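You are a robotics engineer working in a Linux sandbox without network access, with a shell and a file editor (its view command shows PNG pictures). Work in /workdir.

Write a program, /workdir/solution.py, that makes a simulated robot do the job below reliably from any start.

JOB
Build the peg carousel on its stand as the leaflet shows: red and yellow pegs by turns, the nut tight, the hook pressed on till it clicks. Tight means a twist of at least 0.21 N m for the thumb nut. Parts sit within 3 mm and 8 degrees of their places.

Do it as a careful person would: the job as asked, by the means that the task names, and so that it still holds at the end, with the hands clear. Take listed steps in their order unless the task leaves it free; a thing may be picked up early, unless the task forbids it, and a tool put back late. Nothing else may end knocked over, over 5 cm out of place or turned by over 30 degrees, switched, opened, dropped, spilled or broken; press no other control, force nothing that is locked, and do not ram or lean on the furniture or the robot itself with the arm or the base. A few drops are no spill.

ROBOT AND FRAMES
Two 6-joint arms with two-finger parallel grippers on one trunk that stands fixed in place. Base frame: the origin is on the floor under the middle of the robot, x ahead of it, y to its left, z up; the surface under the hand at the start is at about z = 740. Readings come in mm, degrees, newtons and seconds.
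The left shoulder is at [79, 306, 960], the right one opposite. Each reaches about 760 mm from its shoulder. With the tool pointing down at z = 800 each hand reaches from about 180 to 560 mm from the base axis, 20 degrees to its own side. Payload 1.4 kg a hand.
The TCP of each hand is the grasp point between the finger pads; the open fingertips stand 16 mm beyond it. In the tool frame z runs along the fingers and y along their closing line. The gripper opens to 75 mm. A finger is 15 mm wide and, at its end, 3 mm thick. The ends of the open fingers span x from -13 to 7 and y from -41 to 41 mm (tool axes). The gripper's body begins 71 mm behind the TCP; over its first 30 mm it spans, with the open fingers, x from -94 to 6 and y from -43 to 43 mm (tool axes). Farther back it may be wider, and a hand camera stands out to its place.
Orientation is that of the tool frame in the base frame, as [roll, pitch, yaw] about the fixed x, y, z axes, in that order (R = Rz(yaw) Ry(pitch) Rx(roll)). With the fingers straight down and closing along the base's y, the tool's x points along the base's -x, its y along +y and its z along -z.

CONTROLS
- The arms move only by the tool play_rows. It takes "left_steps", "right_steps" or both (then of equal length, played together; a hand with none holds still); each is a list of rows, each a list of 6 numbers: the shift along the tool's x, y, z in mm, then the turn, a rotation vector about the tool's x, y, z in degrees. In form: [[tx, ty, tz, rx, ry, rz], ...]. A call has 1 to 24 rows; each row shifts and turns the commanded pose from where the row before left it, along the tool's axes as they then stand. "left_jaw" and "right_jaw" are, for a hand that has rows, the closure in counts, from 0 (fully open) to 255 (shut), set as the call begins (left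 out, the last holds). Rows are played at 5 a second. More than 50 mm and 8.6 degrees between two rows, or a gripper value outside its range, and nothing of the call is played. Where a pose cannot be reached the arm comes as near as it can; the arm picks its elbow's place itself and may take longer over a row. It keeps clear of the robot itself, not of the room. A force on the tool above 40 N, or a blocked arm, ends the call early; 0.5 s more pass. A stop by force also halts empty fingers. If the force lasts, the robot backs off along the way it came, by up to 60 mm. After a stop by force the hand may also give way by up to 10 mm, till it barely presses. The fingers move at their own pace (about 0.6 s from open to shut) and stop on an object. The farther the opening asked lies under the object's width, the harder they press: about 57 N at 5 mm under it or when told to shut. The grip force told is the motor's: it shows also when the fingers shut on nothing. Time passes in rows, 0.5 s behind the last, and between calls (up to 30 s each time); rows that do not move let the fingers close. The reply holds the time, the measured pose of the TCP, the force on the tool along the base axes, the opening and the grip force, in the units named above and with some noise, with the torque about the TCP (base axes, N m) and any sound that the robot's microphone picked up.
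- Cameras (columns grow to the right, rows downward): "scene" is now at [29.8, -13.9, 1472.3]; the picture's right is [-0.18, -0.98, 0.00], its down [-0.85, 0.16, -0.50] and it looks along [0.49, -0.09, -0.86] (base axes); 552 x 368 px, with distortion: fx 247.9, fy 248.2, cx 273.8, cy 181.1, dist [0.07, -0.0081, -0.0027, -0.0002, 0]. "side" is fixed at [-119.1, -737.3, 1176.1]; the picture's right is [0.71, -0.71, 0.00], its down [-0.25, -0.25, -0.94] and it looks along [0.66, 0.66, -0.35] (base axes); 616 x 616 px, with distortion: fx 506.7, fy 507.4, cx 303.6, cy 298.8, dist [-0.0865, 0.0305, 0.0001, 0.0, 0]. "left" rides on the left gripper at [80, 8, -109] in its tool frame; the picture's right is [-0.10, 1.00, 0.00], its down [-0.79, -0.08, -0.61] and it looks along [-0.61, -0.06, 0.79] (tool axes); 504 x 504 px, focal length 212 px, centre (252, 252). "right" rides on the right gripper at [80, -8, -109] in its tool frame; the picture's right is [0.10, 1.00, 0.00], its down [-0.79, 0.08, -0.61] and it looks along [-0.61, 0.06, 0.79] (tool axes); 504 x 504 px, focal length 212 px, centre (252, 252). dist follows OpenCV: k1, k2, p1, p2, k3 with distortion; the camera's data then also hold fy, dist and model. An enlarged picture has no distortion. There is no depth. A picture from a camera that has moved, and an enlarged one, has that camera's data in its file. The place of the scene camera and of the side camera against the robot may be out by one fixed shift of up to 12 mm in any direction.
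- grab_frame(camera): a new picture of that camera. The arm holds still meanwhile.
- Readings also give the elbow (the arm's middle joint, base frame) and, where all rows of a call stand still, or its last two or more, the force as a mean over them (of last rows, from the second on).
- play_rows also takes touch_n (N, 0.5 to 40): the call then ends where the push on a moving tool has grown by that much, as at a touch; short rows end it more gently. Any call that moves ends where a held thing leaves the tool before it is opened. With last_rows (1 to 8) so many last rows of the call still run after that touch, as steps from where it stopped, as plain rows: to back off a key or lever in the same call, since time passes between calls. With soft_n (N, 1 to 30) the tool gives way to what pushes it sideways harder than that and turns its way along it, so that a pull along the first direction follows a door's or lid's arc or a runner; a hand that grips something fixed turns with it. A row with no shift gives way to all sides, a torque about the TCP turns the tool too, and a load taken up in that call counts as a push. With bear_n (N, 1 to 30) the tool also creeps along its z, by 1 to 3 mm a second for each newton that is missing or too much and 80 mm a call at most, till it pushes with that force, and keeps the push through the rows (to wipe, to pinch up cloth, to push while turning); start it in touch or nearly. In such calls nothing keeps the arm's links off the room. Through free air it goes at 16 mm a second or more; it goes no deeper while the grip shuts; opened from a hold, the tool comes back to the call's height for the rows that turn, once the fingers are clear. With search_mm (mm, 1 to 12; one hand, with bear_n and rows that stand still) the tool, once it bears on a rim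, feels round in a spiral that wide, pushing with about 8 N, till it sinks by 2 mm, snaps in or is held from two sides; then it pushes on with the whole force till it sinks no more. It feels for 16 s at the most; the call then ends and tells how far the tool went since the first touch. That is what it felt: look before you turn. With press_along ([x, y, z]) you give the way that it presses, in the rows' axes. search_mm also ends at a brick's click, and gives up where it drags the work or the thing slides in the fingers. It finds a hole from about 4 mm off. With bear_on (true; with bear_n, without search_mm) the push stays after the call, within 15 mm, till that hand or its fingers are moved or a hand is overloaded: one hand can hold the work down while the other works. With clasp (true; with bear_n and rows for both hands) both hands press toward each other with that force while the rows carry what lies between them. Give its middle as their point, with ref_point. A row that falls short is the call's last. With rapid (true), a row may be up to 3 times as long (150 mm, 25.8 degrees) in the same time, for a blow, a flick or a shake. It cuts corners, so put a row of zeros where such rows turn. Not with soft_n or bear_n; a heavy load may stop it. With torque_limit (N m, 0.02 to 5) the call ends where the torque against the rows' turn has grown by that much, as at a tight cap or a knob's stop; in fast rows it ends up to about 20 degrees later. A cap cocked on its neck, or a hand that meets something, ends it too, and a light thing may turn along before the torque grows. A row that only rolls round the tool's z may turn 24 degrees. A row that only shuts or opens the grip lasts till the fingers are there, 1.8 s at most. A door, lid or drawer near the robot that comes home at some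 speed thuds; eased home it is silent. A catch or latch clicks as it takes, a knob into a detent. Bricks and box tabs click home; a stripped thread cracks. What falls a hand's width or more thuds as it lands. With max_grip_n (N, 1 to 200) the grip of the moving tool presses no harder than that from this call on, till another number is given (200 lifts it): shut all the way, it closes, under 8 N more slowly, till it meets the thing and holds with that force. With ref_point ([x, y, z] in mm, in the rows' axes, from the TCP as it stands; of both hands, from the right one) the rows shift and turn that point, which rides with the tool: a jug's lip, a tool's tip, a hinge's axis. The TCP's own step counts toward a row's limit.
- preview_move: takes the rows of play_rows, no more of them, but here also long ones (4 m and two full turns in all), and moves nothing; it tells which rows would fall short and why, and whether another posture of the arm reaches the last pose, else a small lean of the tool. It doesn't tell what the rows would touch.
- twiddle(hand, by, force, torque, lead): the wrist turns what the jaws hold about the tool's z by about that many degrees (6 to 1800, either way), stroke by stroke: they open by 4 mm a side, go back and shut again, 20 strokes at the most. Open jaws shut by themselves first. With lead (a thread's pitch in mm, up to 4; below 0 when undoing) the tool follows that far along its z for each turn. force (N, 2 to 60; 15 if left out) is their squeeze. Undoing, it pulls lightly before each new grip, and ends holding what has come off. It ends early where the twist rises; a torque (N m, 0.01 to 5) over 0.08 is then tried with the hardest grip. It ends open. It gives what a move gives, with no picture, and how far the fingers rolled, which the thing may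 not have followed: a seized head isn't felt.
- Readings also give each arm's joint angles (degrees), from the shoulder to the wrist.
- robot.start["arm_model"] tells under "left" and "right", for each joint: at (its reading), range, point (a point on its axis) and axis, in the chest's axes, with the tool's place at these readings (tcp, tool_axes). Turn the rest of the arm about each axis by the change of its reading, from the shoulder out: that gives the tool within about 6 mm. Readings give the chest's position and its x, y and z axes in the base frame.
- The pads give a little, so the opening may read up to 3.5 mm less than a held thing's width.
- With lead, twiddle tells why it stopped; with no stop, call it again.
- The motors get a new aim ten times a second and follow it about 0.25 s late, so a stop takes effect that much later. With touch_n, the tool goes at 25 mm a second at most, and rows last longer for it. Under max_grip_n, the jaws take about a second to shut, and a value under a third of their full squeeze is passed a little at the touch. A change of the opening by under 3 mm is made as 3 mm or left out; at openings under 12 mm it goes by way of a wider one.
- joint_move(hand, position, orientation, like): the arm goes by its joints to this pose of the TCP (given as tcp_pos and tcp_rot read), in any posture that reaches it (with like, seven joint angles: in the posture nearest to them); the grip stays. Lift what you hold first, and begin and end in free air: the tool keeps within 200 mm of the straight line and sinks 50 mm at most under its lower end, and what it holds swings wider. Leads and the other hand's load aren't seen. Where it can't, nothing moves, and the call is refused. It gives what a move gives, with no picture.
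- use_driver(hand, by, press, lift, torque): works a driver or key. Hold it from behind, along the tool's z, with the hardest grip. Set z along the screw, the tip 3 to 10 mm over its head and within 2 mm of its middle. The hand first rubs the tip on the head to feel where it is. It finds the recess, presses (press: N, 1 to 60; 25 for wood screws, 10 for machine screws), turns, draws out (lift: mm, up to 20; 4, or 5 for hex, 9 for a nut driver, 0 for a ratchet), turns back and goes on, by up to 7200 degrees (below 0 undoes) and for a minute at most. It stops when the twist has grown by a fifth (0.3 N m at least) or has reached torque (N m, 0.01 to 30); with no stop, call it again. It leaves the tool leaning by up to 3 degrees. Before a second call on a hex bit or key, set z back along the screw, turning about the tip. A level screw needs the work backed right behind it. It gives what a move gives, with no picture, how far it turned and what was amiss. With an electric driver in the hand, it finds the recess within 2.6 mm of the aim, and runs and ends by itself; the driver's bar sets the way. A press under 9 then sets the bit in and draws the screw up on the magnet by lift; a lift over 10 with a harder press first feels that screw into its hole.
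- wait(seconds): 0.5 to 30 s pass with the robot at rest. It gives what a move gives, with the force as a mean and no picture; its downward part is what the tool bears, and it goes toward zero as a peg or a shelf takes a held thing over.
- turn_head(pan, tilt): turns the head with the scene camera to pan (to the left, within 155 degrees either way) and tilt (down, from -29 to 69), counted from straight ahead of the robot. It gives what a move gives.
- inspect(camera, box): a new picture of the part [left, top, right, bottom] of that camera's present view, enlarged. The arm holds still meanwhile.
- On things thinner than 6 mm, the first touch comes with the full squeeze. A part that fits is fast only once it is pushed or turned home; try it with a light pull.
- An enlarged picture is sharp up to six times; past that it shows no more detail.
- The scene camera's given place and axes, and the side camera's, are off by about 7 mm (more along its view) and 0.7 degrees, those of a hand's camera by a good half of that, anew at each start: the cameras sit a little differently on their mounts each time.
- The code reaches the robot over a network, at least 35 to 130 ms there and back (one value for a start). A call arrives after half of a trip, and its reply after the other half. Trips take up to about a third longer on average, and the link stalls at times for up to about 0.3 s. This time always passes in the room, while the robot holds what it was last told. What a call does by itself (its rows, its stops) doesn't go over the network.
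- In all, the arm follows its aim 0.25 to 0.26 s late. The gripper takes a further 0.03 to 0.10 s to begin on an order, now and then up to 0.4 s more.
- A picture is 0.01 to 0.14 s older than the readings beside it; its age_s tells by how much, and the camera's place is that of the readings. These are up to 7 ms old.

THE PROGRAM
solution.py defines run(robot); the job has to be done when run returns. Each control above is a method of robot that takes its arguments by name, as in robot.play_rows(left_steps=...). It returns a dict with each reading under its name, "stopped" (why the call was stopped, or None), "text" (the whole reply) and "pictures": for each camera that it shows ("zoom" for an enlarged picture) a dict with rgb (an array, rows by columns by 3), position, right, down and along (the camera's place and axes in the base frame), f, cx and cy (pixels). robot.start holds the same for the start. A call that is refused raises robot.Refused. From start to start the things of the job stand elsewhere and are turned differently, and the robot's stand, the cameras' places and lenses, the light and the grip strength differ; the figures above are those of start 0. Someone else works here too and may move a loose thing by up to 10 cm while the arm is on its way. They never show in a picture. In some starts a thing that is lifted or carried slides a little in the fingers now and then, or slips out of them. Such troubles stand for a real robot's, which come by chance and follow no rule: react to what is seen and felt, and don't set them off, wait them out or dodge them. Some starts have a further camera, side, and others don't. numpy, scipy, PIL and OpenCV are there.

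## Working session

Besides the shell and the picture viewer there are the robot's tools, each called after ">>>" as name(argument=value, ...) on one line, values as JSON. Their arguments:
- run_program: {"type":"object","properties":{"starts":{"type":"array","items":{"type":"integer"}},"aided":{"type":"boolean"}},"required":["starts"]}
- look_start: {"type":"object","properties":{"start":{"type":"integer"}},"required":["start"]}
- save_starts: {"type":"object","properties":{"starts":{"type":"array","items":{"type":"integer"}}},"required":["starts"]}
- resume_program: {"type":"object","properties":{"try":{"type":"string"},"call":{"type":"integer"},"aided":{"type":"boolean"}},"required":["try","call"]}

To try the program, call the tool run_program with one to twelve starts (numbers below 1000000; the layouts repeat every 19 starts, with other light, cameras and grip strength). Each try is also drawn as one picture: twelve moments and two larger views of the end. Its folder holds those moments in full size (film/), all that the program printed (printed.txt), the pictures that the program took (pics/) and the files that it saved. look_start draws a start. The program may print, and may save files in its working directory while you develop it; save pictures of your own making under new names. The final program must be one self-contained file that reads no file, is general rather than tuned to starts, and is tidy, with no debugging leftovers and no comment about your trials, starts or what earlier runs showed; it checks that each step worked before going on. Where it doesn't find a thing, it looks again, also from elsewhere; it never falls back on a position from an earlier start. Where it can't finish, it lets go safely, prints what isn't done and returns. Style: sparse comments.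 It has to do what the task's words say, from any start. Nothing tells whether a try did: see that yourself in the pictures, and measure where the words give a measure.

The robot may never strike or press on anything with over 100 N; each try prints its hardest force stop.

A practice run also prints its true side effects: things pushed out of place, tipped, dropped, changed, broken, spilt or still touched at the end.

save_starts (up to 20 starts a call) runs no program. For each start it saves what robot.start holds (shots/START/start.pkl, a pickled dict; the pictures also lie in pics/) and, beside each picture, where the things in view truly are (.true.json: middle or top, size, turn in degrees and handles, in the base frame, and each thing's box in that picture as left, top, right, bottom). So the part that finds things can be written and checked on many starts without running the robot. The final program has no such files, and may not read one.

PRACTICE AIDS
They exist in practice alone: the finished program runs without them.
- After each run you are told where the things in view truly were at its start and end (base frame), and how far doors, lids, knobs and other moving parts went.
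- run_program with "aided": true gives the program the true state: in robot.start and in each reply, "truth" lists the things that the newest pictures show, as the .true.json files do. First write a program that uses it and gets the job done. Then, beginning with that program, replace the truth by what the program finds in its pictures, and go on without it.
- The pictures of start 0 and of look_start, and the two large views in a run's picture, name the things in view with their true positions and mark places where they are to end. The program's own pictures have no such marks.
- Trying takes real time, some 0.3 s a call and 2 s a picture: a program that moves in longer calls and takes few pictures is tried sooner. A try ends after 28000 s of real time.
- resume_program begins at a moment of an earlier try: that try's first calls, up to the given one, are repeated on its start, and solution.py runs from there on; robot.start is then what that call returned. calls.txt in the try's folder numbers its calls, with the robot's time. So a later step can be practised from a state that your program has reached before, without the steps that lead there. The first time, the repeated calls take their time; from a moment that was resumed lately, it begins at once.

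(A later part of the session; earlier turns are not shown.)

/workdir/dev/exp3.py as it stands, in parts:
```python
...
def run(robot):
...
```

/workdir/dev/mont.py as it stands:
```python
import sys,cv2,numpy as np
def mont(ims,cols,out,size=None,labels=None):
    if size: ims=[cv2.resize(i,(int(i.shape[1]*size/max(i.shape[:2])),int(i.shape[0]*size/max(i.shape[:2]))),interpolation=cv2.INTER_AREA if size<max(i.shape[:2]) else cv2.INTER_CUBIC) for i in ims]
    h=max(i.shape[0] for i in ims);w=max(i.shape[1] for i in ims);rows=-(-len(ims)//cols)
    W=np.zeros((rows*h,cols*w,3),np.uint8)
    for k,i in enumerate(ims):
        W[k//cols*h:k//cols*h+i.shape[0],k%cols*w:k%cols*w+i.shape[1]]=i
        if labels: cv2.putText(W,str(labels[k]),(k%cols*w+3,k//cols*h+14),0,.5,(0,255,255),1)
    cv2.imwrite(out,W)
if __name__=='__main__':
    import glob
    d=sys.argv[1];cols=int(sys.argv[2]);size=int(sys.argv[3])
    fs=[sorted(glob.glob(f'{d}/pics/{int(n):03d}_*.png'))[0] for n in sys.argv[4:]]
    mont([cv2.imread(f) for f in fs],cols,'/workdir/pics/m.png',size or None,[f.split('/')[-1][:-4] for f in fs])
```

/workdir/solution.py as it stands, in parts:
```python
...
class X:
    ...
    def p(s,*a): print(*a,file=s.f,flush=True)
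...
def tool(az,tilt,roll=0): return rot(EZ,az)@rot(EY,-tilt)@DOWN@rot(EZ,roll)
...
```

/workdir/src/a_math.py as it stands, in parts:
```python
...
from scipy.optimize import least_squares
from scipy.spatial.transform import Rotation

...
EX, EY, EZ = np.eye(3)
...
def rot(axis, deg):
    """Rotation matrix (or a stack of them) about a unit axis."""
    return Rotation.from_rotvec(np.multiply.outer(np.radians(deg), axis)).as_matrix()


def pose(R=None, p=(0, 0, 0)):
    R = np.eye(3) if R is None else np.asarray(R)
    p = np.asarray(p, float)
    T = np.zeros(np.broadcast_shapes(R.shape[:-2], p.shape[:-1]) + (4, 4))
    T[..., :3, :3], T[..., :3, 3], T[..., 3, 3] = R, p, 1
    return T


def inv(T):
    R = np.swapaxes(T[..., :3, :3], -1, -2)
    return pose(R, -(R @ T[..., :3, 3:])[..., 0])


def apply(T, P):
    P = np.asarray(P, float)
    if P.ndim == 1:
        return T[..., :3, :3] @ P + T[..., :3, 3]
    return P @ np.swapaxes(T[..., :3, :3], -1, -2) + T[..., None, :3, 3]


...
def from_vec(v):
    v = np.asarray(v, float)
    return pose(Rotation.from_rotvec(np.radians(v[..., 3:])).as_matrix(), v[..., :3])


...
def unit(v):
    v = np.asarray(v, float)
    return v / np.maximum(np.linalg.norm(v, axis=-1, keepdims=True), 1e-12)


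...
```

View /workdir/pics/m1.png

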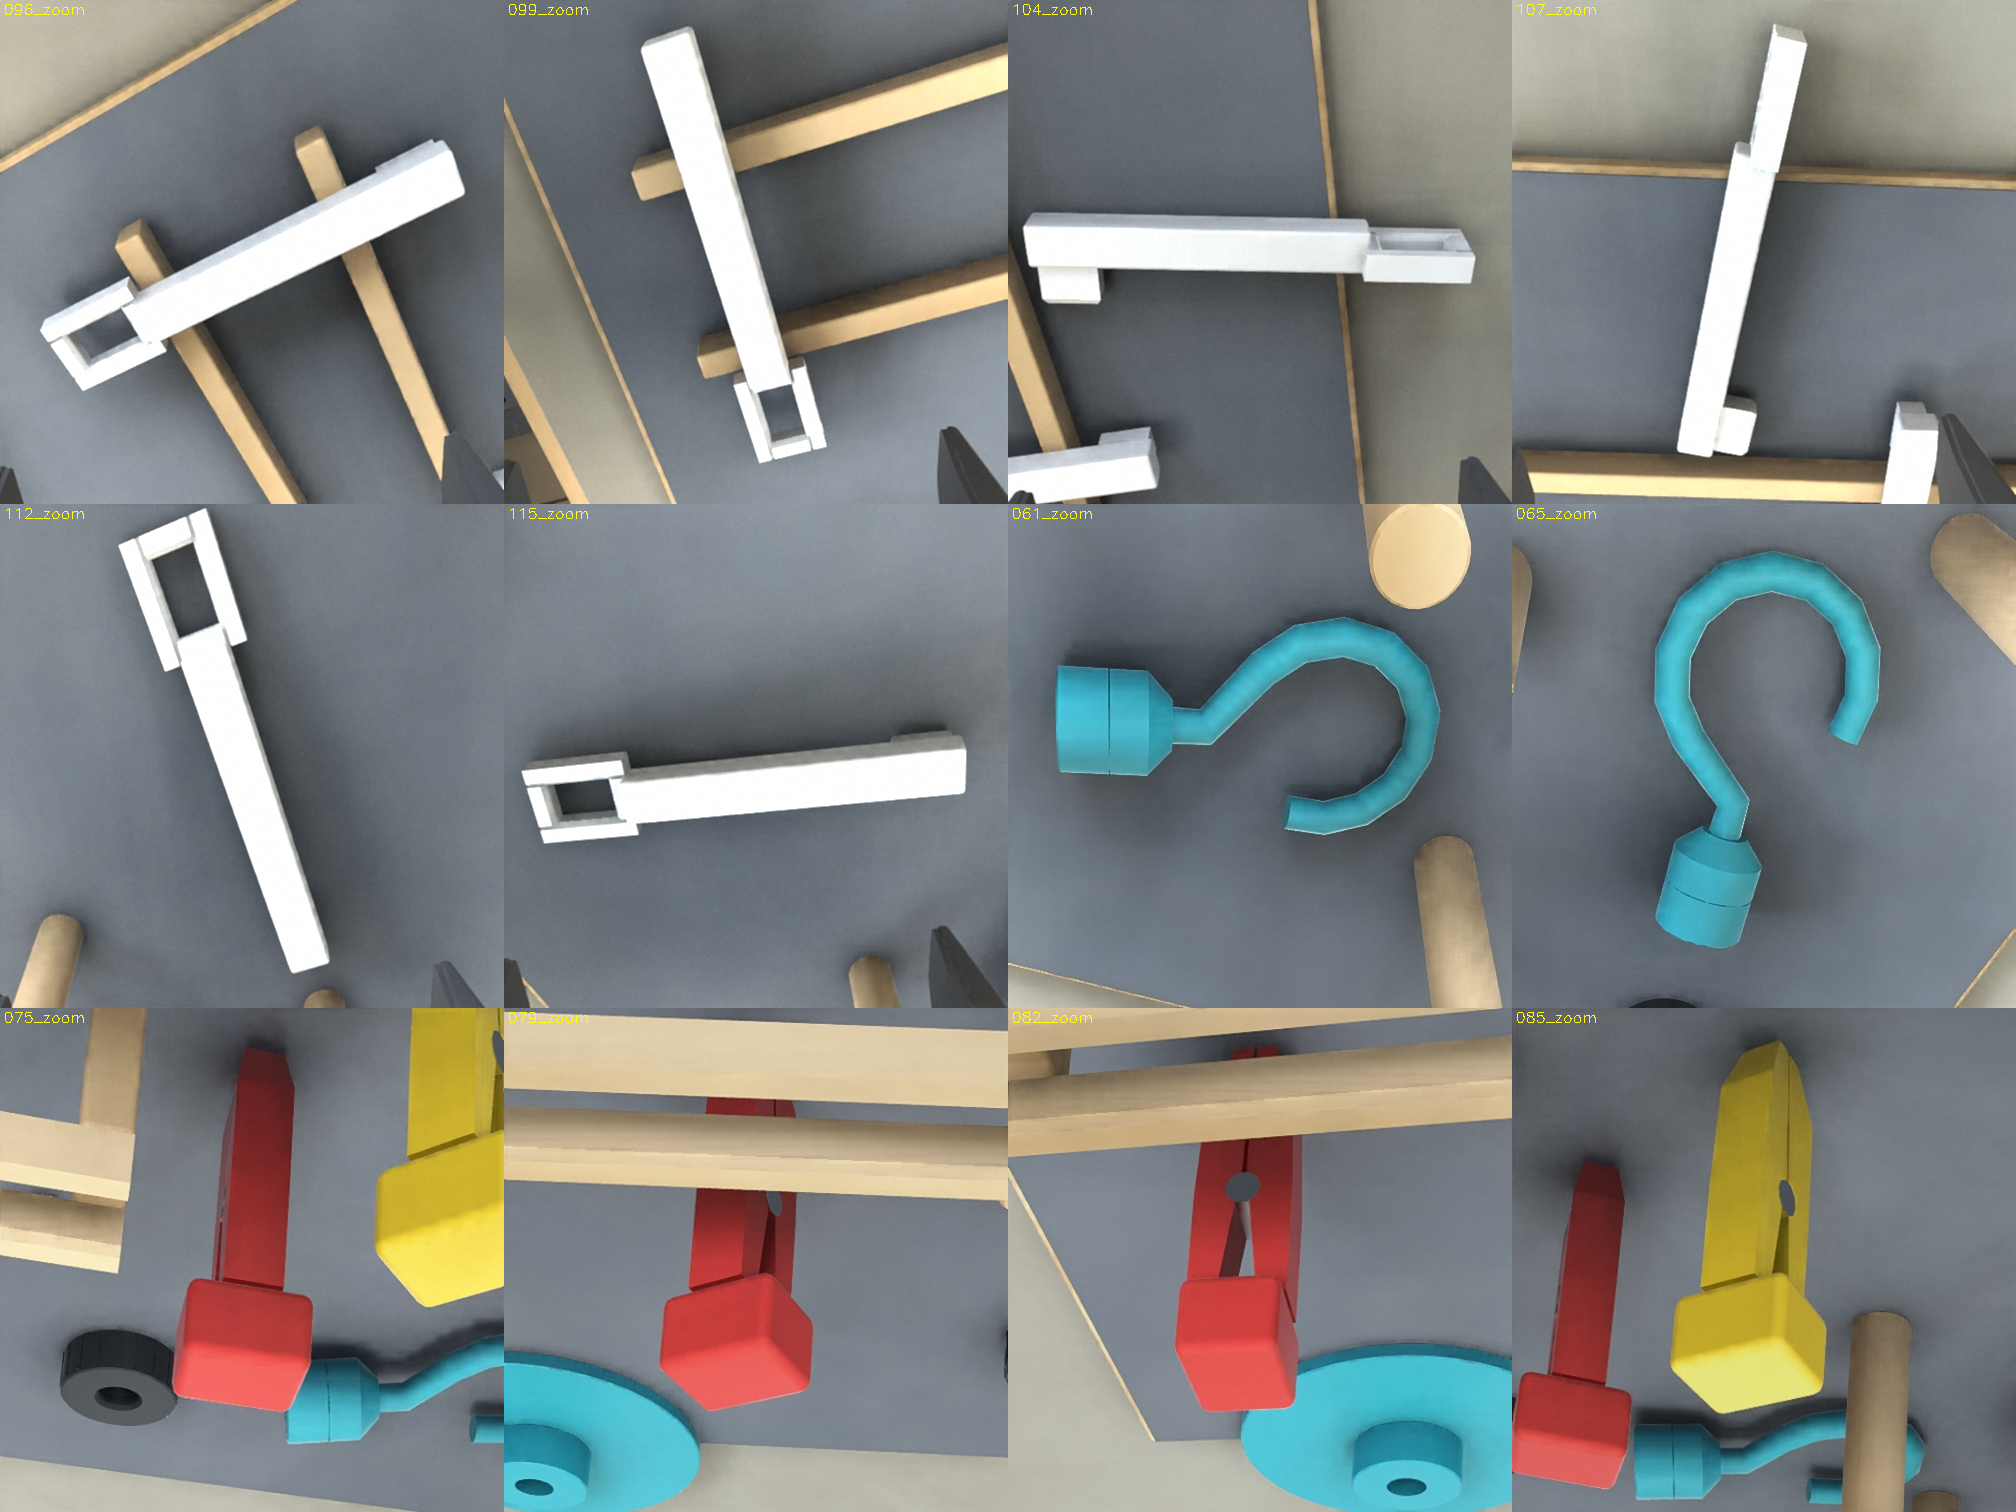

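View /workdir/pics/m.png

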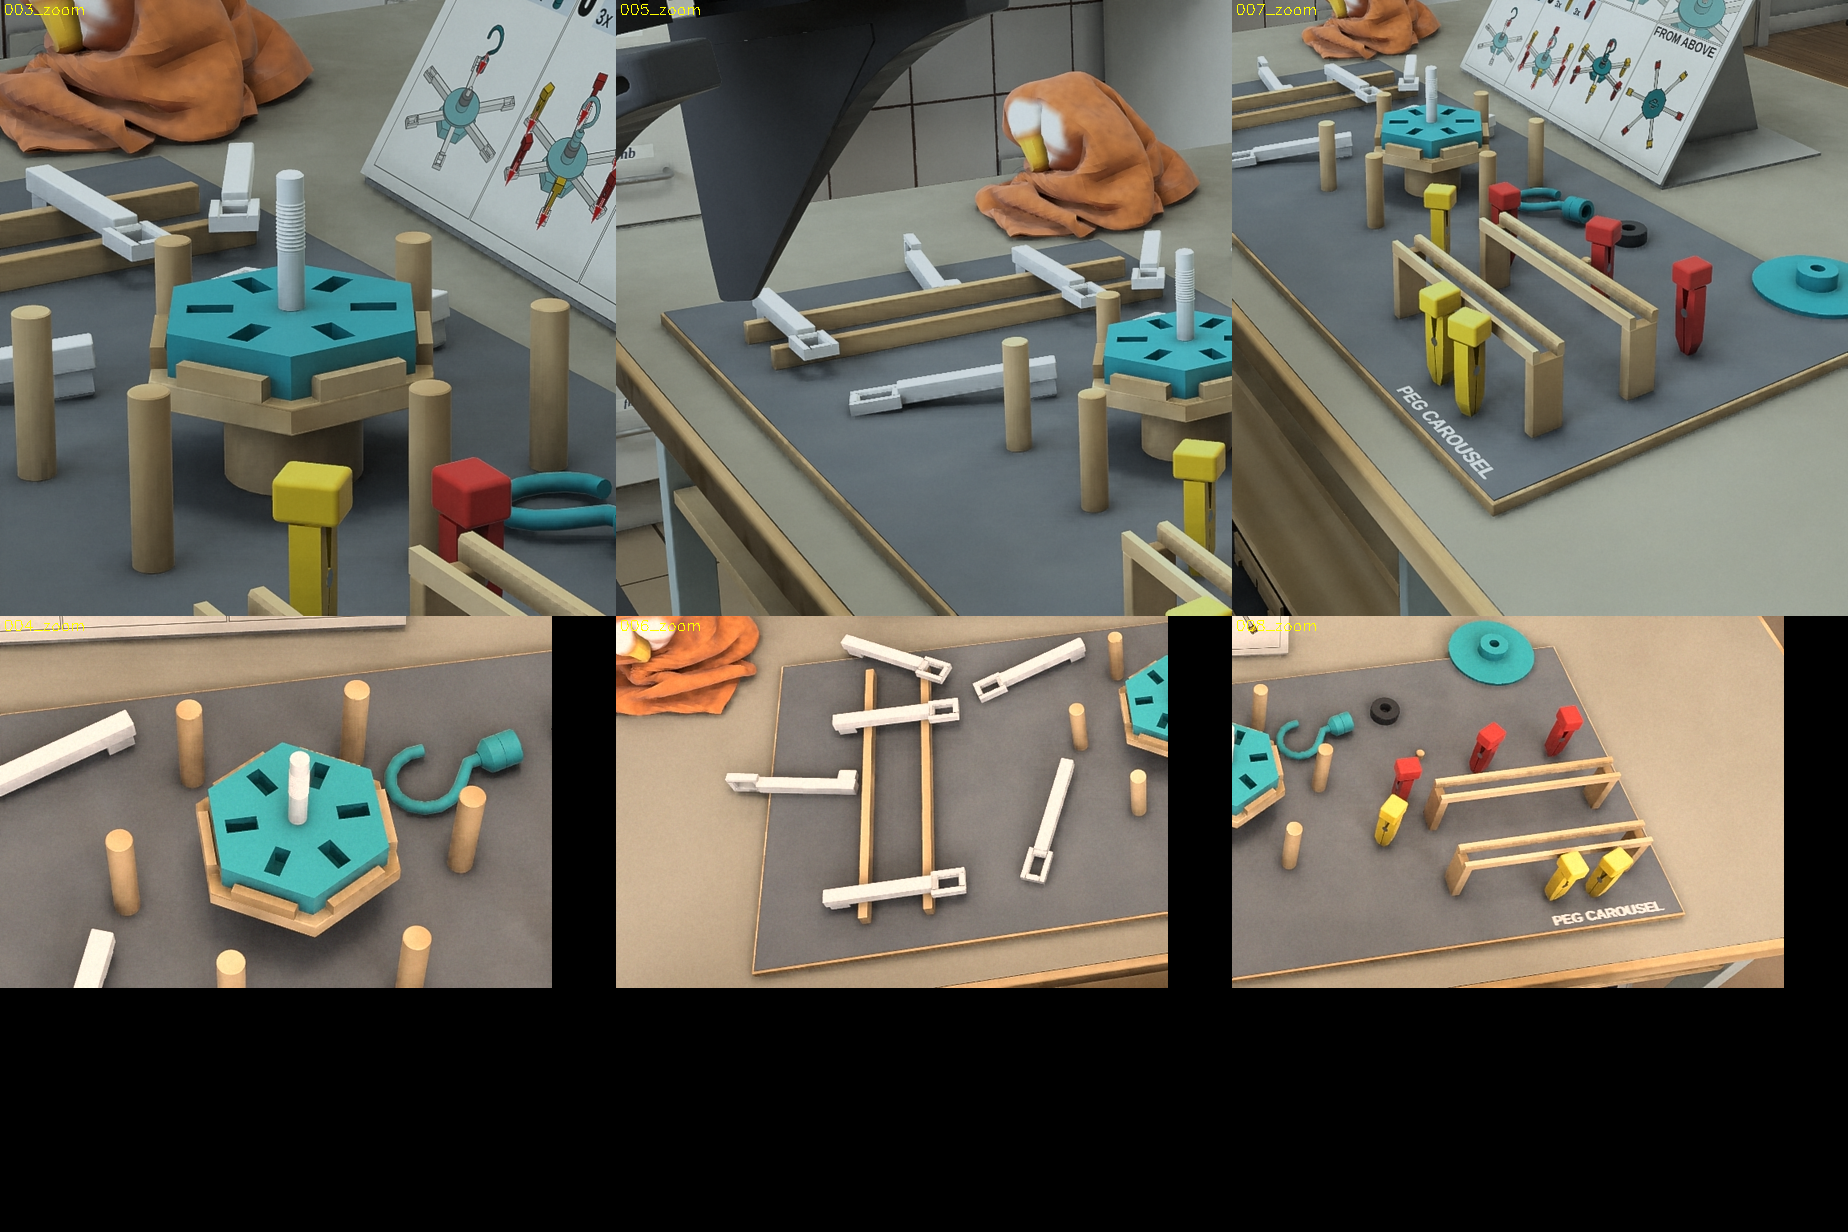

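```bash
cd /workdir
cat > dev/bp.py <<'E'
exec(open('/workdir/src/a_math.py').read())
import json
np.set_printoptions(precision=1,suppress=True,linewidth=160)
def bp(n,off,uv,z):
    c=json.load(open(f'/workdir/runs/005_start1/pics/{n:03d}_zoom.json'))
    u,v=np.array(uv)-off
    d=np.array(c['right'])*(u-c['cx'])/c['f']+np.array(c['down'])*(v-c['cy'])/c['f']+c['along'];p=np.array(c['position'])
    return p+d*(z-p[2])/d[2]
o4,o6,o8=(0,616),(616,616),(1232,616)
H=np.array([bp(4,o4,p,811) for p in [(285,743),(366,767),(391,842),(312,891),(219,862),(213,785)]]);c=H.mean(0);print(c,H-c);c[2]=749
print('posts',np.array([bp(4,o4,p,811)-c for p in [(189,709),(357,689),(473,796),(417,936),(231,961),(119,839)]]))
print('mat',[bp(6,o6,p,749)-c for p in [(783,666),(753,973)]],[bp(8,o8,p,749)-c for p in [(1554,648),(1683,912)]])
print('rails',[bp(6,o6,p,762)-c for p in [(870,671),(864,917),(927,675),(929,908)]])
print('racks',[bp(8,o8,p,805)-c for p in [(1438,782),(1616,768),(1460,848),(1646,830)]],bp(8,o8,(1420,753),757)-c)
print('leaflet',bp(4,o4,(406,625),742)-c)
E
python3 dev/bp.py; python3 dev/mont.py runs/005_start0 3 0 3 5 7 9 10 8
```

```text
[ 500.7 -108.1  811. ] [[ 46.5  -1.5   0. ]
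 [ 23.8 -40.7   0. ]
 [-25.2 -43.7   0. ]
 [-47.7   1.3   0. ]
 [-22.8  44.4   0. ]
 [ 25.4  40.2   0. ]]
posts [[ 77.8  45.4  62. ]
 [ 76.6 -46.4  62. ]
 [ -3.9 -91.6  62. ]
 [-82.  -44.6  62. ]
 [-80.9  47.3  62. ]
 [ -0.5  92.4  62. ]]
mat [array([147.2, 387.9,   0. ]), array([-181.4,  392.4,    0. ])] [array([ 131.4, -387.2,    0. ]), array([-190.7, -383.4,    0. ])]
rails [array([115. , 294.7,  13. ]), array([-152.2,  297.2,   13. ]), array([100.2, 237.5,  13. ]), array([-153.2,  242. ,   13. ])]
racks [array([ -52.7, -185.3,   56. ]), array([ -64.8, -351.3,   56. ]), array([-122.5, -183.2,   56. ]), array([-132. , -350.2,   56. ])] [  13.6 -198.1    8. ]
leaflet [ 178.2 -100.9   -7. ]
```

View /workdir/pics/m.png

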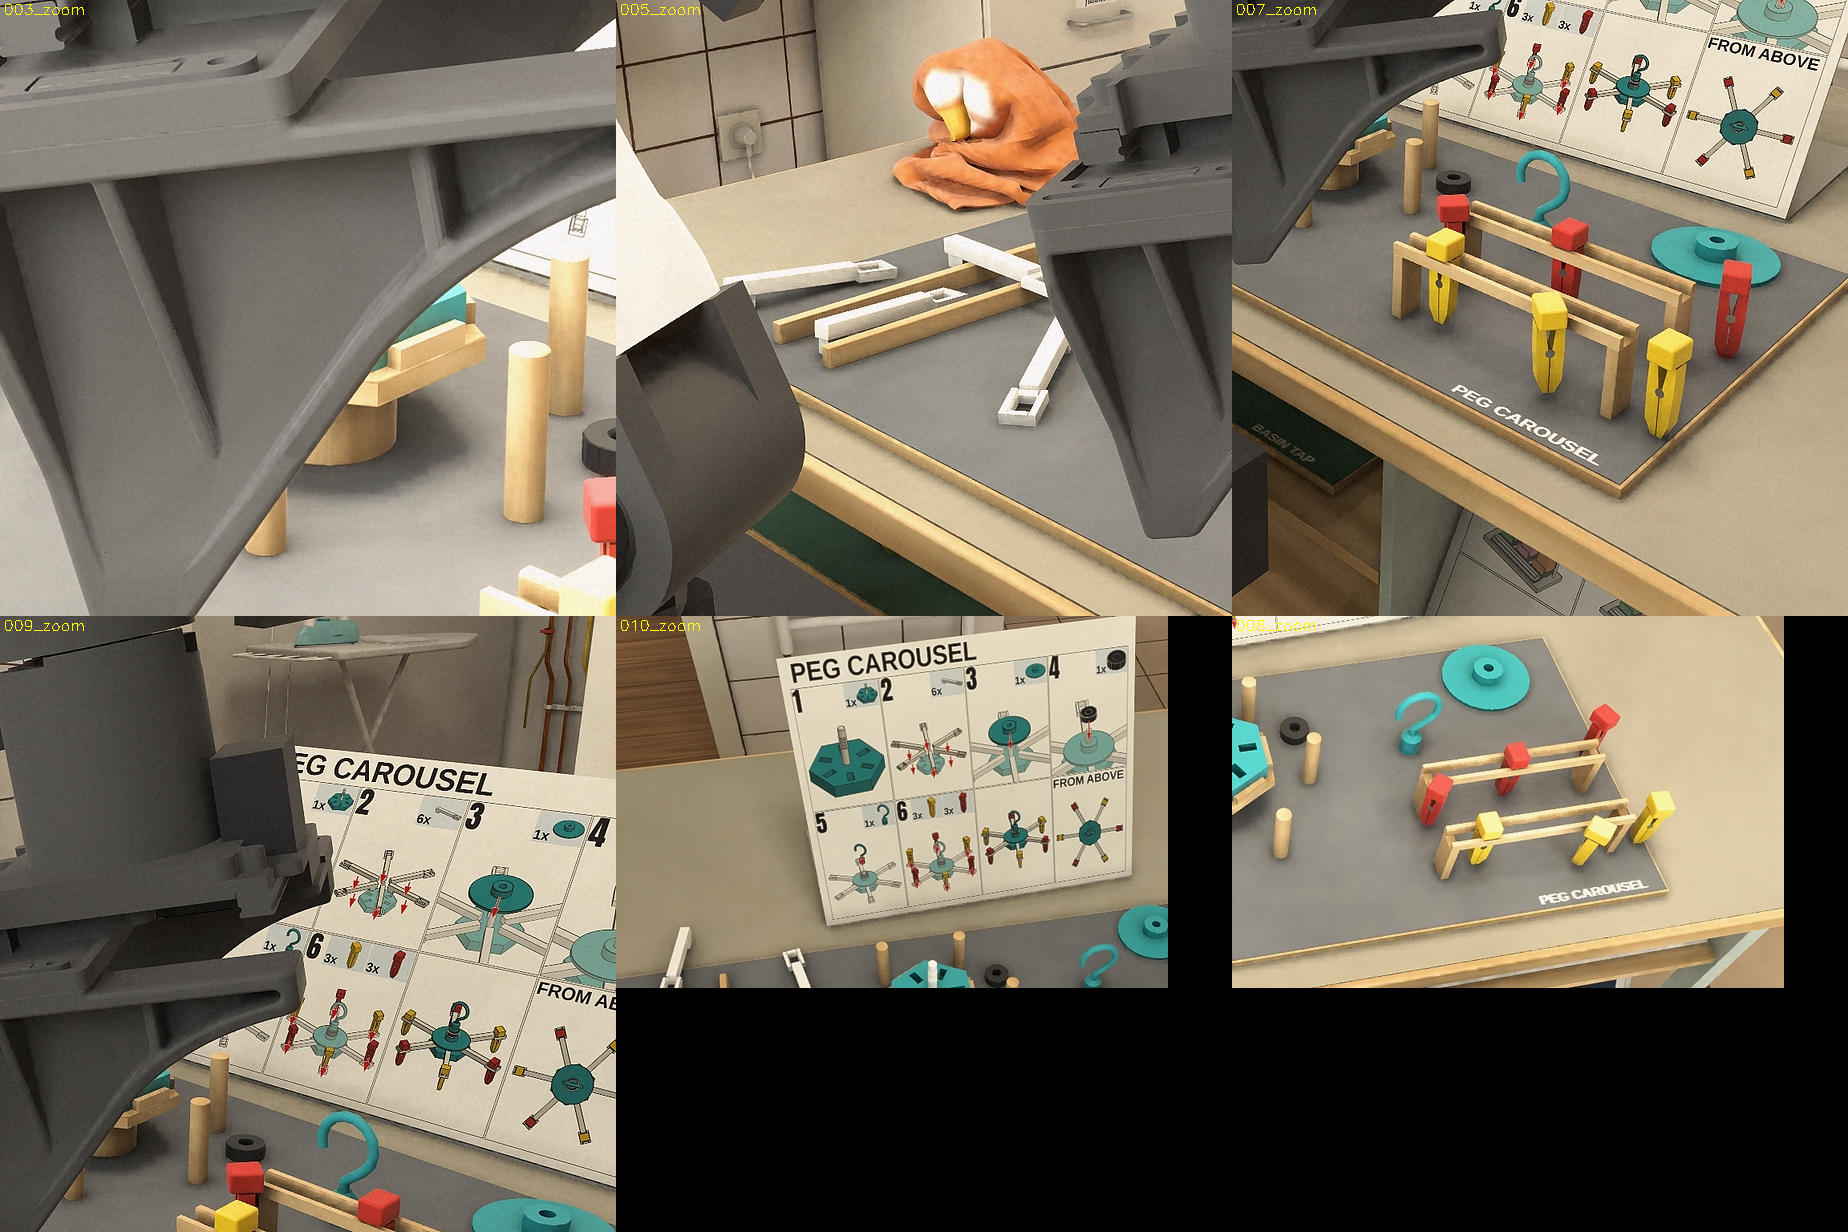

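```bash
cd /workdir; sed -i 's/^from scipy.spatial.transform import Rotation/from scipy.spatial import ConvexHull\nfrom scipy.spatial.transform import Rotation/' src/a_math.py
cat > src/b_solid.py <<'E'


# ---------------------------------------------------------------- shapes made of convex pieces

TEAL, RED, YELLOW, WHITE, BLACK, WOOD, GREY, PLAIN = range(8)


class Solid:
    """A convex piece: its bounding planes and its edges, each with the normals of its two faces."""

    def __init__(self, points, colour, crease=35.0, drawn=True):
        self.points, self.colour, self.drawn = np.asarray(points, float), colour, drawn
        hull = ConvexHull(self.points)
        eq = hull.equations
        self.planes = eq[np.unique(np.round(eq, 4), axis=0, return_index=True)[1]]
        self.low, self.high = self.points.min(0), self.points.max(0)
        self.centre = (self.low + self.high) / 2
        self.radius = np.linalg.norm(self.points - self.centre, axis=1).max()
        self.edges = []
        for f, (corners, neighbours) in enumerate(zip(hull.simplices, hull.neighbors)):
            for k, g in enumerate(neighbours):
                cos = eq[f, :3] @ eq[g, :3]
                if g > f and cos < 0.99999:
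                    self.edges.append((*np.delete(corners, k), eq[f, :3], eq[g, :3], cos < np.cos(np.radians(crease))))

    def depth(self, P):
        """Distance outside the piece (a lower bound); below 0 inside."""
        return (P @ self.planes[:, :3].T + self.planes[:, 3]).max(-1)

    def hides(self, P, eye, grow=0.0, skip=0.6):
        """Whether the piece lies between each point and the eye."""
        ray = eye - P
        length = np.linalg.norm(ray, axis=1)
        ray = ray / length[:, None]
        to_centre = self.centre - P
        t = np.clip((to_centre * ray).sum(1), 0, length)
        near = np.flatnonzero(np.linalg.norm(to_centre - ray * t[:, None], axis=1) < self.radius + 2 * max(grow, 0))
        hidden = np.zeros(len(P), bool)
        if len(near):
            out = P[near] @ self.planes[:, :3].T + self.planes[:, 3] - grow
            rate = ray[near] @ self.planes[:, :3].T
            rate[np.abs(rate) < 1e-9] = 1e-9
            hit = -out / rate
            enter = np.where(rate < 0, hit, skip).max(1)
            leave = np.where(rate > 0, hit, length[near, None]).min(1)
            hidden[near] = leave > np.maximum(enter, skip)
        return hidden


class Shape:
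    """Convex pieces and outlines drawn on them, with points spread along all edges."""

    def __init__(self, solids, outlines=(), step=1.5):
        self.solids = solids
        corners, edges = [], []
        for n, s in enumerate(solids):
            base = sum(map(len, corners))
            corners.append(s.points)
            if s.drawn:
                edges += [(base + i, base + j, a, b, sharp, s.colour, n) for i, j, a, b, sharp in s.edges]
        for ring, normal in outlines:
            base = sum(map(len, corners))
            corners.append(np.asarray(ring, float))
            edges += [(base + i, base + (i + 1) % len(ring), normal, normal, True, PLAIN, -1) for i in range(len(ring))]
        self.corners = np.concatenate(corners)
        i, j, n1, n2, sharp, colour, owner = (np.array(v) for v in zip(*edges))
        length = np.linalg.norm(self.corners[j] - self.corners[i], axis=1)
        count = np.maximum(1, np.round(length / np.maximum(step, np.minimum(length / 40, 3 * step)))).astype(int)
        e = np.repeat(np.arange(len(i)), count)
        t = (np.arange(len(e)) - np.repeat(np.cumsum(count) - count, count) + 0.5) / count[e]
        P = self.corners[i[e]] * (1 - t[:, None]) + self.corners[j[e]] * t[:, None]
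        keep = np.ones(len(P), bool)
        for n, s in enumerate(solids):
            near = np.flatnonzero((P > s.low - 0.1).all(1) & (P < s.high + 0.1).all(1) & (owner[e] != n))
            keep[near] &= s.depth(P[near]) > np.where(colour[e[near]] == s.colour, 0.05, -0.05)
        e, self.P, self.t = e[keep], P[keep], t[keep]
        self.i, self.j, self.n1, self.n2, self.sharp, self.colour = i[e], j[e], n1[e], n2[e], sharp[e], colour[e]
        self.tangent = unit(self.corners[self.j] - self.corners[self.i])
        self.spacing = (length / count)[e]
        self.low, self.high = self.corners.min(0), self.corners.max(0)
        self.centre = (self.low + self.high) / 2
        self.radius = np.linalg.norm(self.corners - self.centre, axis=1).max()

    def hides(self, P, eye, grow=0.0):
        hidden = np.zeros(len(P), bool)
        for s in self.solids:
            hidden |= s.hides(P, eye, grow)
        return hidden


def block(x, y, z):
    return np.array([[a, b, c] for a in x for b in y for c in z], float)


def circle(radius, z, sides=24, phase=0.0, at=(0, 0)):
    a = np.radians(phase + np.arange(sides) * 360 / sides)
    return np.c_[at[0] + radius * np.cos(a), at[1] + radius * np.sin(a), np.full(sides, z)]


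def lathe(profile, sides=24, phase=0.0, at=(0, 0)):
    """Corner points of a round piece from its (radius, height) pairs."""
    return np.concatenate([circle(r, z, sides, phase, at) for r, z in profile])


def rectangle(x, y, z):
    return np.array([[x[0], y[0], z], [x[1], y[0], z], [x[1], y[1], z], [x[0], y[1], z]], float)


def rounded_block(x, y, z, r):
    """A block with its edges bevelled in two steps."""
    low, high = np.array([x[0], y[0], z[0]]) + r, np.array([x[1], y[1], z[1]]) - r
    ways = unit([[1, 0, 0], [0, 1, 0], [0, 0, 1], [1, 1, 0], [1, 0, 1], [0, 1, 1]])
    return np.concatenate([np.where(s > 0, high, low) + r * ways * s for s in block(*[(-1, 1)] * 3)])


def wire(path, radius, colour):
    """A round wire along a path of (y, z) points."""
    path = np.c_[np.zeros(len(path)), path]
    way = unit(np.diff(path, axis=0))
    way = unit(np.r_[way[:1], way[:-1] + way[1:], way[-1:]])
    a = np.radians(np.arange(12) * 30.0)[:, None]
    rings = [p + radius * (np.cos(a) * EX + np.sin(a) * np.cross(w, EX)) for p, w in zip(path, way)]
    return [Solid(np.r_[a, b], colour, crease=120) for a, b in zip(rings, rings[1:])]
E
cat > dev/geo.py <<'E'
exec(open('/workdir/src/a_math.py').read());exec(open('/workdir/src/b_solid.py').read())
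import pickle,json,sys
sys.path.insert(0,'/workdir/dev')
from mont import mont
np.set_printoptions(precision=2,suppress=True,linewidth=160)
class NS(dict):
    __getattr__=dict.__getitem__
FIX=dict(hub_a=43,hub_z0=46,hub_z1=62,stud_r=4,stud_z=112,slot_r0=20,slot_r1=36,slot_w=4,post_R=92,post_r=7,post_z=62,
 plate_a=49,plate_z0=38,wall_a0=43.5,wall_a1=48.5,wall_w=17,wall_z=54,col_r=25,
 mat_x0=-187,mat_x1=140,mat_y0=-389,mat_y1=389,board=1.5,rail_x0=-153,rail_x1=112,rail_ya=243,rail_yb=298,rail_w=4,rail_z=13,
 rack_xa=-55,rack_xb=-125,rack_y0=-353,rack_y1=-187,bar_in=6,bar_out=10,bar_z0=47,bar_z1=56,leg_t=8,leg_w=10,pin_x=20,pin_y=-200,pin_r=3.5,pin_z=8,
 leaf_x=182,leaf_y0=-98,leaf_y1=220,leaf_tx=295,leaf_tz=205,leaf_z=-7)
def fixture(d):
    d=NS(d);c=1/np.cos(np.pi/6)
    S=[Solid(lathe([(d.hub_a*c,d.hub_z0),(d.hub_a*c,d.hub_z1)],6),TEAL),Solid(lathe([(d.stud_r,d.hub_z1),(d.stud_r,d.stud_z)]),WHITE),
       Solid(lathe([(d.plate_a*c,d.plate_z0),(d.plate_a*c,d.hub_z0)],6),WOOD),Solid(lathe([(d.col_r,0),(d.col_r,d.plate_z0)]),WOOD)]
    O=[]
    for k in range(6):
        R=rot(EZ,30+60*k)
        S.append(Solid(lathe([(d.post_r,0),(d.post_r,d.post_z)],at=(R@EX*d.post_R)[:2]),WOOD))
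        S.append(Solid(block((d.wall_a0,d.wall_a1),(-d.wall_w,d.wall_w),(d.hub_z0,d.wall_z))@R.T,WOOD))
        O.append((rectangle((d.slot_r0,d.slot_r1),(-d.slot_w,d.slot_w),d.hub_z1)@R.T,EZ))
    O.append((rectangle((d.mat_x0,d.mat_x1),(d.mat_y0,d.mat_y1),0),EZ))
    for y in (d.rail_ya,d.rail_yb): S.append(Solid(block((d.rail_x0,d.rail_x1),(y-d.rail_w,y+d.rail_w),(0,d.rail_z)),WOOD))
    for x in (d.rack_xa,d.rack_xb):
        for s in(-1,1): S.append(Solid(block((x+s*d.bar_in,x+s*d.bar_out),(d.rack_y0,d.rack_y1),(d.bar_z0,d.bar_z1)),WOOD))
        for y in((d.rack_y0,d.rack_y0+d.leg_t),(d.rack_y1-d.leg_t,d.rack_y1)): S.append(Solid(block((x-d.leg_w,x+d.leg_w),y,(0,d.bar_z0)),WOOD))
    S.append(Solid(lathe([(d.pin_r,0),(d.pin_r,d.pin_z)],at=(d.pin_x,d.pin_y)),WOOD))
    n=unit([-(d.leaf_tz-d.leaf_z),0,d.leaf_tx-d.leaf_x])
    O.append((np.array([[d.leaf_x,d.leaf_y0,d.leaf_z],[d.leaf_x,d.leaf_y1,d.leaf_z],[d.leaf_tx,d.leaf_y1,d.leaf_tz],[d.leaf_tx,d.leaf_y0,d.leaf_tz]]),n))
    return Shape(S,O,step=2)
class V:
    def __init__(s,p):
        s.rgb=p['rgb'];s.f=p['f'];s.c=np.array([p['cx'],p['cy']])-.5
        u,_,vt=np.linalg.svd(np.c_[p['right'],p['down'],p['along']]);s.T=pose(u@vt,p['position'])
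        s.im=cv2.GaussianBlur(s.rgb.astype(np.float32),(0,0),.7);s.h,s.w=s.rgb.shape[:2]
    def proj(s,C): return s.f*C[...,:2]/np.maximum(C[...,2:],1e-3)+s.c
def visible(v,sh,M,occ=()):
    eye=inv(M)[:3,3];ray=unit(eye-sh.P);a=(ray*sh.n1).sum(1);b=(ray*sh.n2).sum(1)
    ok=(a*b<0)|(sh.sharp&(a>.05)&(b>.05));C=apply(M,sh.P);uv=v.proj(C)
    ok&=(C[:,2]>20)&(uv>3).all(1)&(uv[:,0]<v.w-4)&(uv[:,1]<v.h-4)
    k=np.flatnonzero(ok);k=k[~sh.hides(sh.P[k],eye,-.05)]
    for o,Mo in occ: k=k[~o.hides(apply(inv(Mo),C[k]),inv(Mo)[:3,3],2)]
    n=v.proj(apply(M,sh.P[k]+.1*sh.tangent[k]))-uv[k];n=unit(n);n=np.c_[-n[:,1],n[:,0]]
    return k,uv[k],n
def search(v,uv,n,R,thr=4):
    s=np.arange(-R-2,R+2.01,.5);t=np.c_[n[:,1],-n[:,0]];prof=0
    for o in(-1.5,0,1.5):
        m=(uv[:,None]+n[:,None]*s[None,:,None]+o*t[:,None]).astype(np.float32)
        prof=prof+cv2.remap(v.im,m[...,0],m[...,1],cv2.INTER_LINEAR,borderMode=cv2.BORDER_REPLICATE)/3
    g=np.linalg.norm(prof[:,4:]-prof[:,:-4],axis=2)/2;s=s[2:-2]
    pk=np.zeros_like(g);pk[:,1:-1]=g[:,1:-1]*((g[:,1:-1]>=g[:,:-2])&(g[:,1:-1]>g[:,2:]))
    b=np.clip((np.sqrt(pk)*np.exp(-.5*(s/(.7*R))**2)).argmax(1),1,len(s)-2);r=np.arange(len(b))
    g0,g1,g2=g[r,b-1],g[r,b],g[r,b+1]
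    return s[b]+.5*np.clip(.5*(g0-g2)/np.minimum(g0-2*g1+g2,-1e-6),-1,1),np.clip((pk[r,b]-thr)/8,0,1)
def jac(v,C,n,c0):
    gx=v.f*n[:,0]/C[:,2];gy=v.f*n[:,1]/C[:,2];g=np.c_[gx,gy,-(gx*C[:,0]+gy*C[:,1])/C[:,2]]
    return g,np.c_[g,np.cross(C-c0,g)*np.pi/180]
def step(M,x,c0): return pose(None,c0)@from_vec(x)@pose(None,-c0)@M
def fitpose(v,sh,M,Rs,occ=(),free=None):
    for R in Rs:
        k,uv,n=visible(v,sh,M,occ)
        if len(k)<10: break
        d,w=search(v,uv,n,R);C=apply(M,sh.P[k]);c0=C.mean(0);J=jac(v,C,n,c0)[1];x=np.zeros(6)
        for it in range(8):
            W=w/(1+((d-J@x)/max(.5,R/4))**2)**(1 if it<3 else 2)
            x=np.linalg.solve(J.T@(J*W[:,None])+np.eye(6)*(.02 if R<6 else 1)*R,J.T@(W*d))
        M=step(M,x,c0)
    return M
def bundle(make,dims,obs,free,Rs,sig=3):
    for R in Rs:
        sh=make(dims);dV=[(make({**dims,f:dims[f]+.01}).corners-sh.corners)/.01 for f in free]
        dP=np.stack([a[sh.i]*(1-sh.t[:,None])+a[sh.j]*sh.t[:,None] for a in dV],-1);L=[]
        for o in obs:
            v,M=o[0],o[1];k,uv,n=visible(v,sh,M,o[2] if len(o)>2 else ());d,w=search(v,uv,n,R);C=apply(M,sh.P[k]);c0=C.mean(0);g,J=jac(v,C,n,c0)
            L.append((J,np.einsum('ni,nif->nf',g@M[:3,:3],dP[k]),d,w,c0))
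        y=np.zeros(len(free));X=np.zeros((len(obs),6))
        for it in range(6):
            H=np.eye(len(free))/sig**2;b=np.zeros(len(free));S=[]
            for (J,K,d,w,c0),x in zip(L,X):
                W=w/(1+((d-J@x-K@y)/max(.5,R/4))**2)**2;A=np.linalg.inv(J.T@(J*W[:,None])+np.eye(6)*.05);B=J.T@(K*W[:,None]);c=J.T@(W*d)
                H+=K.T@(K*W[:,None])-B.T@A@B;b+=K.T@(W*d)-B.T@A@c;S.append((A,B,c))
            y=np.linalg.solve(H,b);X=np.array([A@(c-B@y) for A,B,c in S])
        for o,x,l in zip(obs,X,L): o[1]=step(o[1],x,l[4])
        dims={**dims,**{f:dims[f]+a for f,a in zip(free,y)}}
    sd=np.sqrt(np.diag(np.linalg.inv(H)))
    print(' '.join(f'{f}={dims[f]:.2f}'+(f'(±{s:.1f})' if s>.2 else '') for f,s in zip(free,sd)))
    print('inliers',[round(float(np.mean((np.abs(l[2])<1)&(l[3]>0))),2) for l in L])
    return dims
def draw(v,items,up=1):
    im=cv2.resize(v.rgb[...,::-1].copy(),None,fx=up,fy=up,interpolation=cv2.INTER_CUBIC)
    for sh,M in items:
        for p in visible(v,sh,M)[1]: cv2.circle(im,tuple(np.int32(np.round(((p+.5)*up-.5)*16))),10,(255,0,255),-1,cv2.LINE_AA,4)
    return im
def pics(run):
    L=pickle.load(open(f'/workdir/runs/{run}/log.pkl','rb'));out=[];last=L[0][2]
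    for n,(name,k,r) in enumerate(L):
        if 'left_tcp_pos' in r: last=r
        if name in('inspect','grab_frame'): out.append((n,name,k['camera'],list(r['pictures'].values())[0],last))
    return out,L[0][2]
E
cat > dev/g1.py <<'E'
exec(open('/workdir/dev/geo.py').read())
sh=fixture(FIX);print(len(sh.P))
obs=[];ims=[];lab=[]
for run,hub in(('005_start0',[560,-100,749]),('005_start1',[510,-100,749])):
    P,st=pics(run)
    for n,name,cam,p,last in P:
        if not((name=='inspect' and n<=9 and not(cam=='side' and run=='005_start0')) or (cam=='right' and n<47 and (n<41 or run[-1]=='1'))): continue
        v=V(p);M=inv(v.T)@pose(None,hub)
        if cam=='scene' and run[-1]=='1': M=M@pose(None,[-9.3,-8.1,0])
        M=fitpose(v,sh,M,[40,40,30,30,20,20,12,12,8,8,5,5] if v.f>300 else [16,16,12,12,8,8,5,5,3,3])
        obs.append([v,M]);ims.append(draw(v,[(sh,M)]));lab.append(len(lab))
pickle.dump([(o[1]) for o in obs],open('/workdir/dev/g1.pkl','wb'))
mont(ims,6,'/workdir/pics/m.png',340,lab)
E
time python3 dev/g1.py
```

```text
9473
real	0m5.991s
user	0m5.989s
sys	0m0.438s
```

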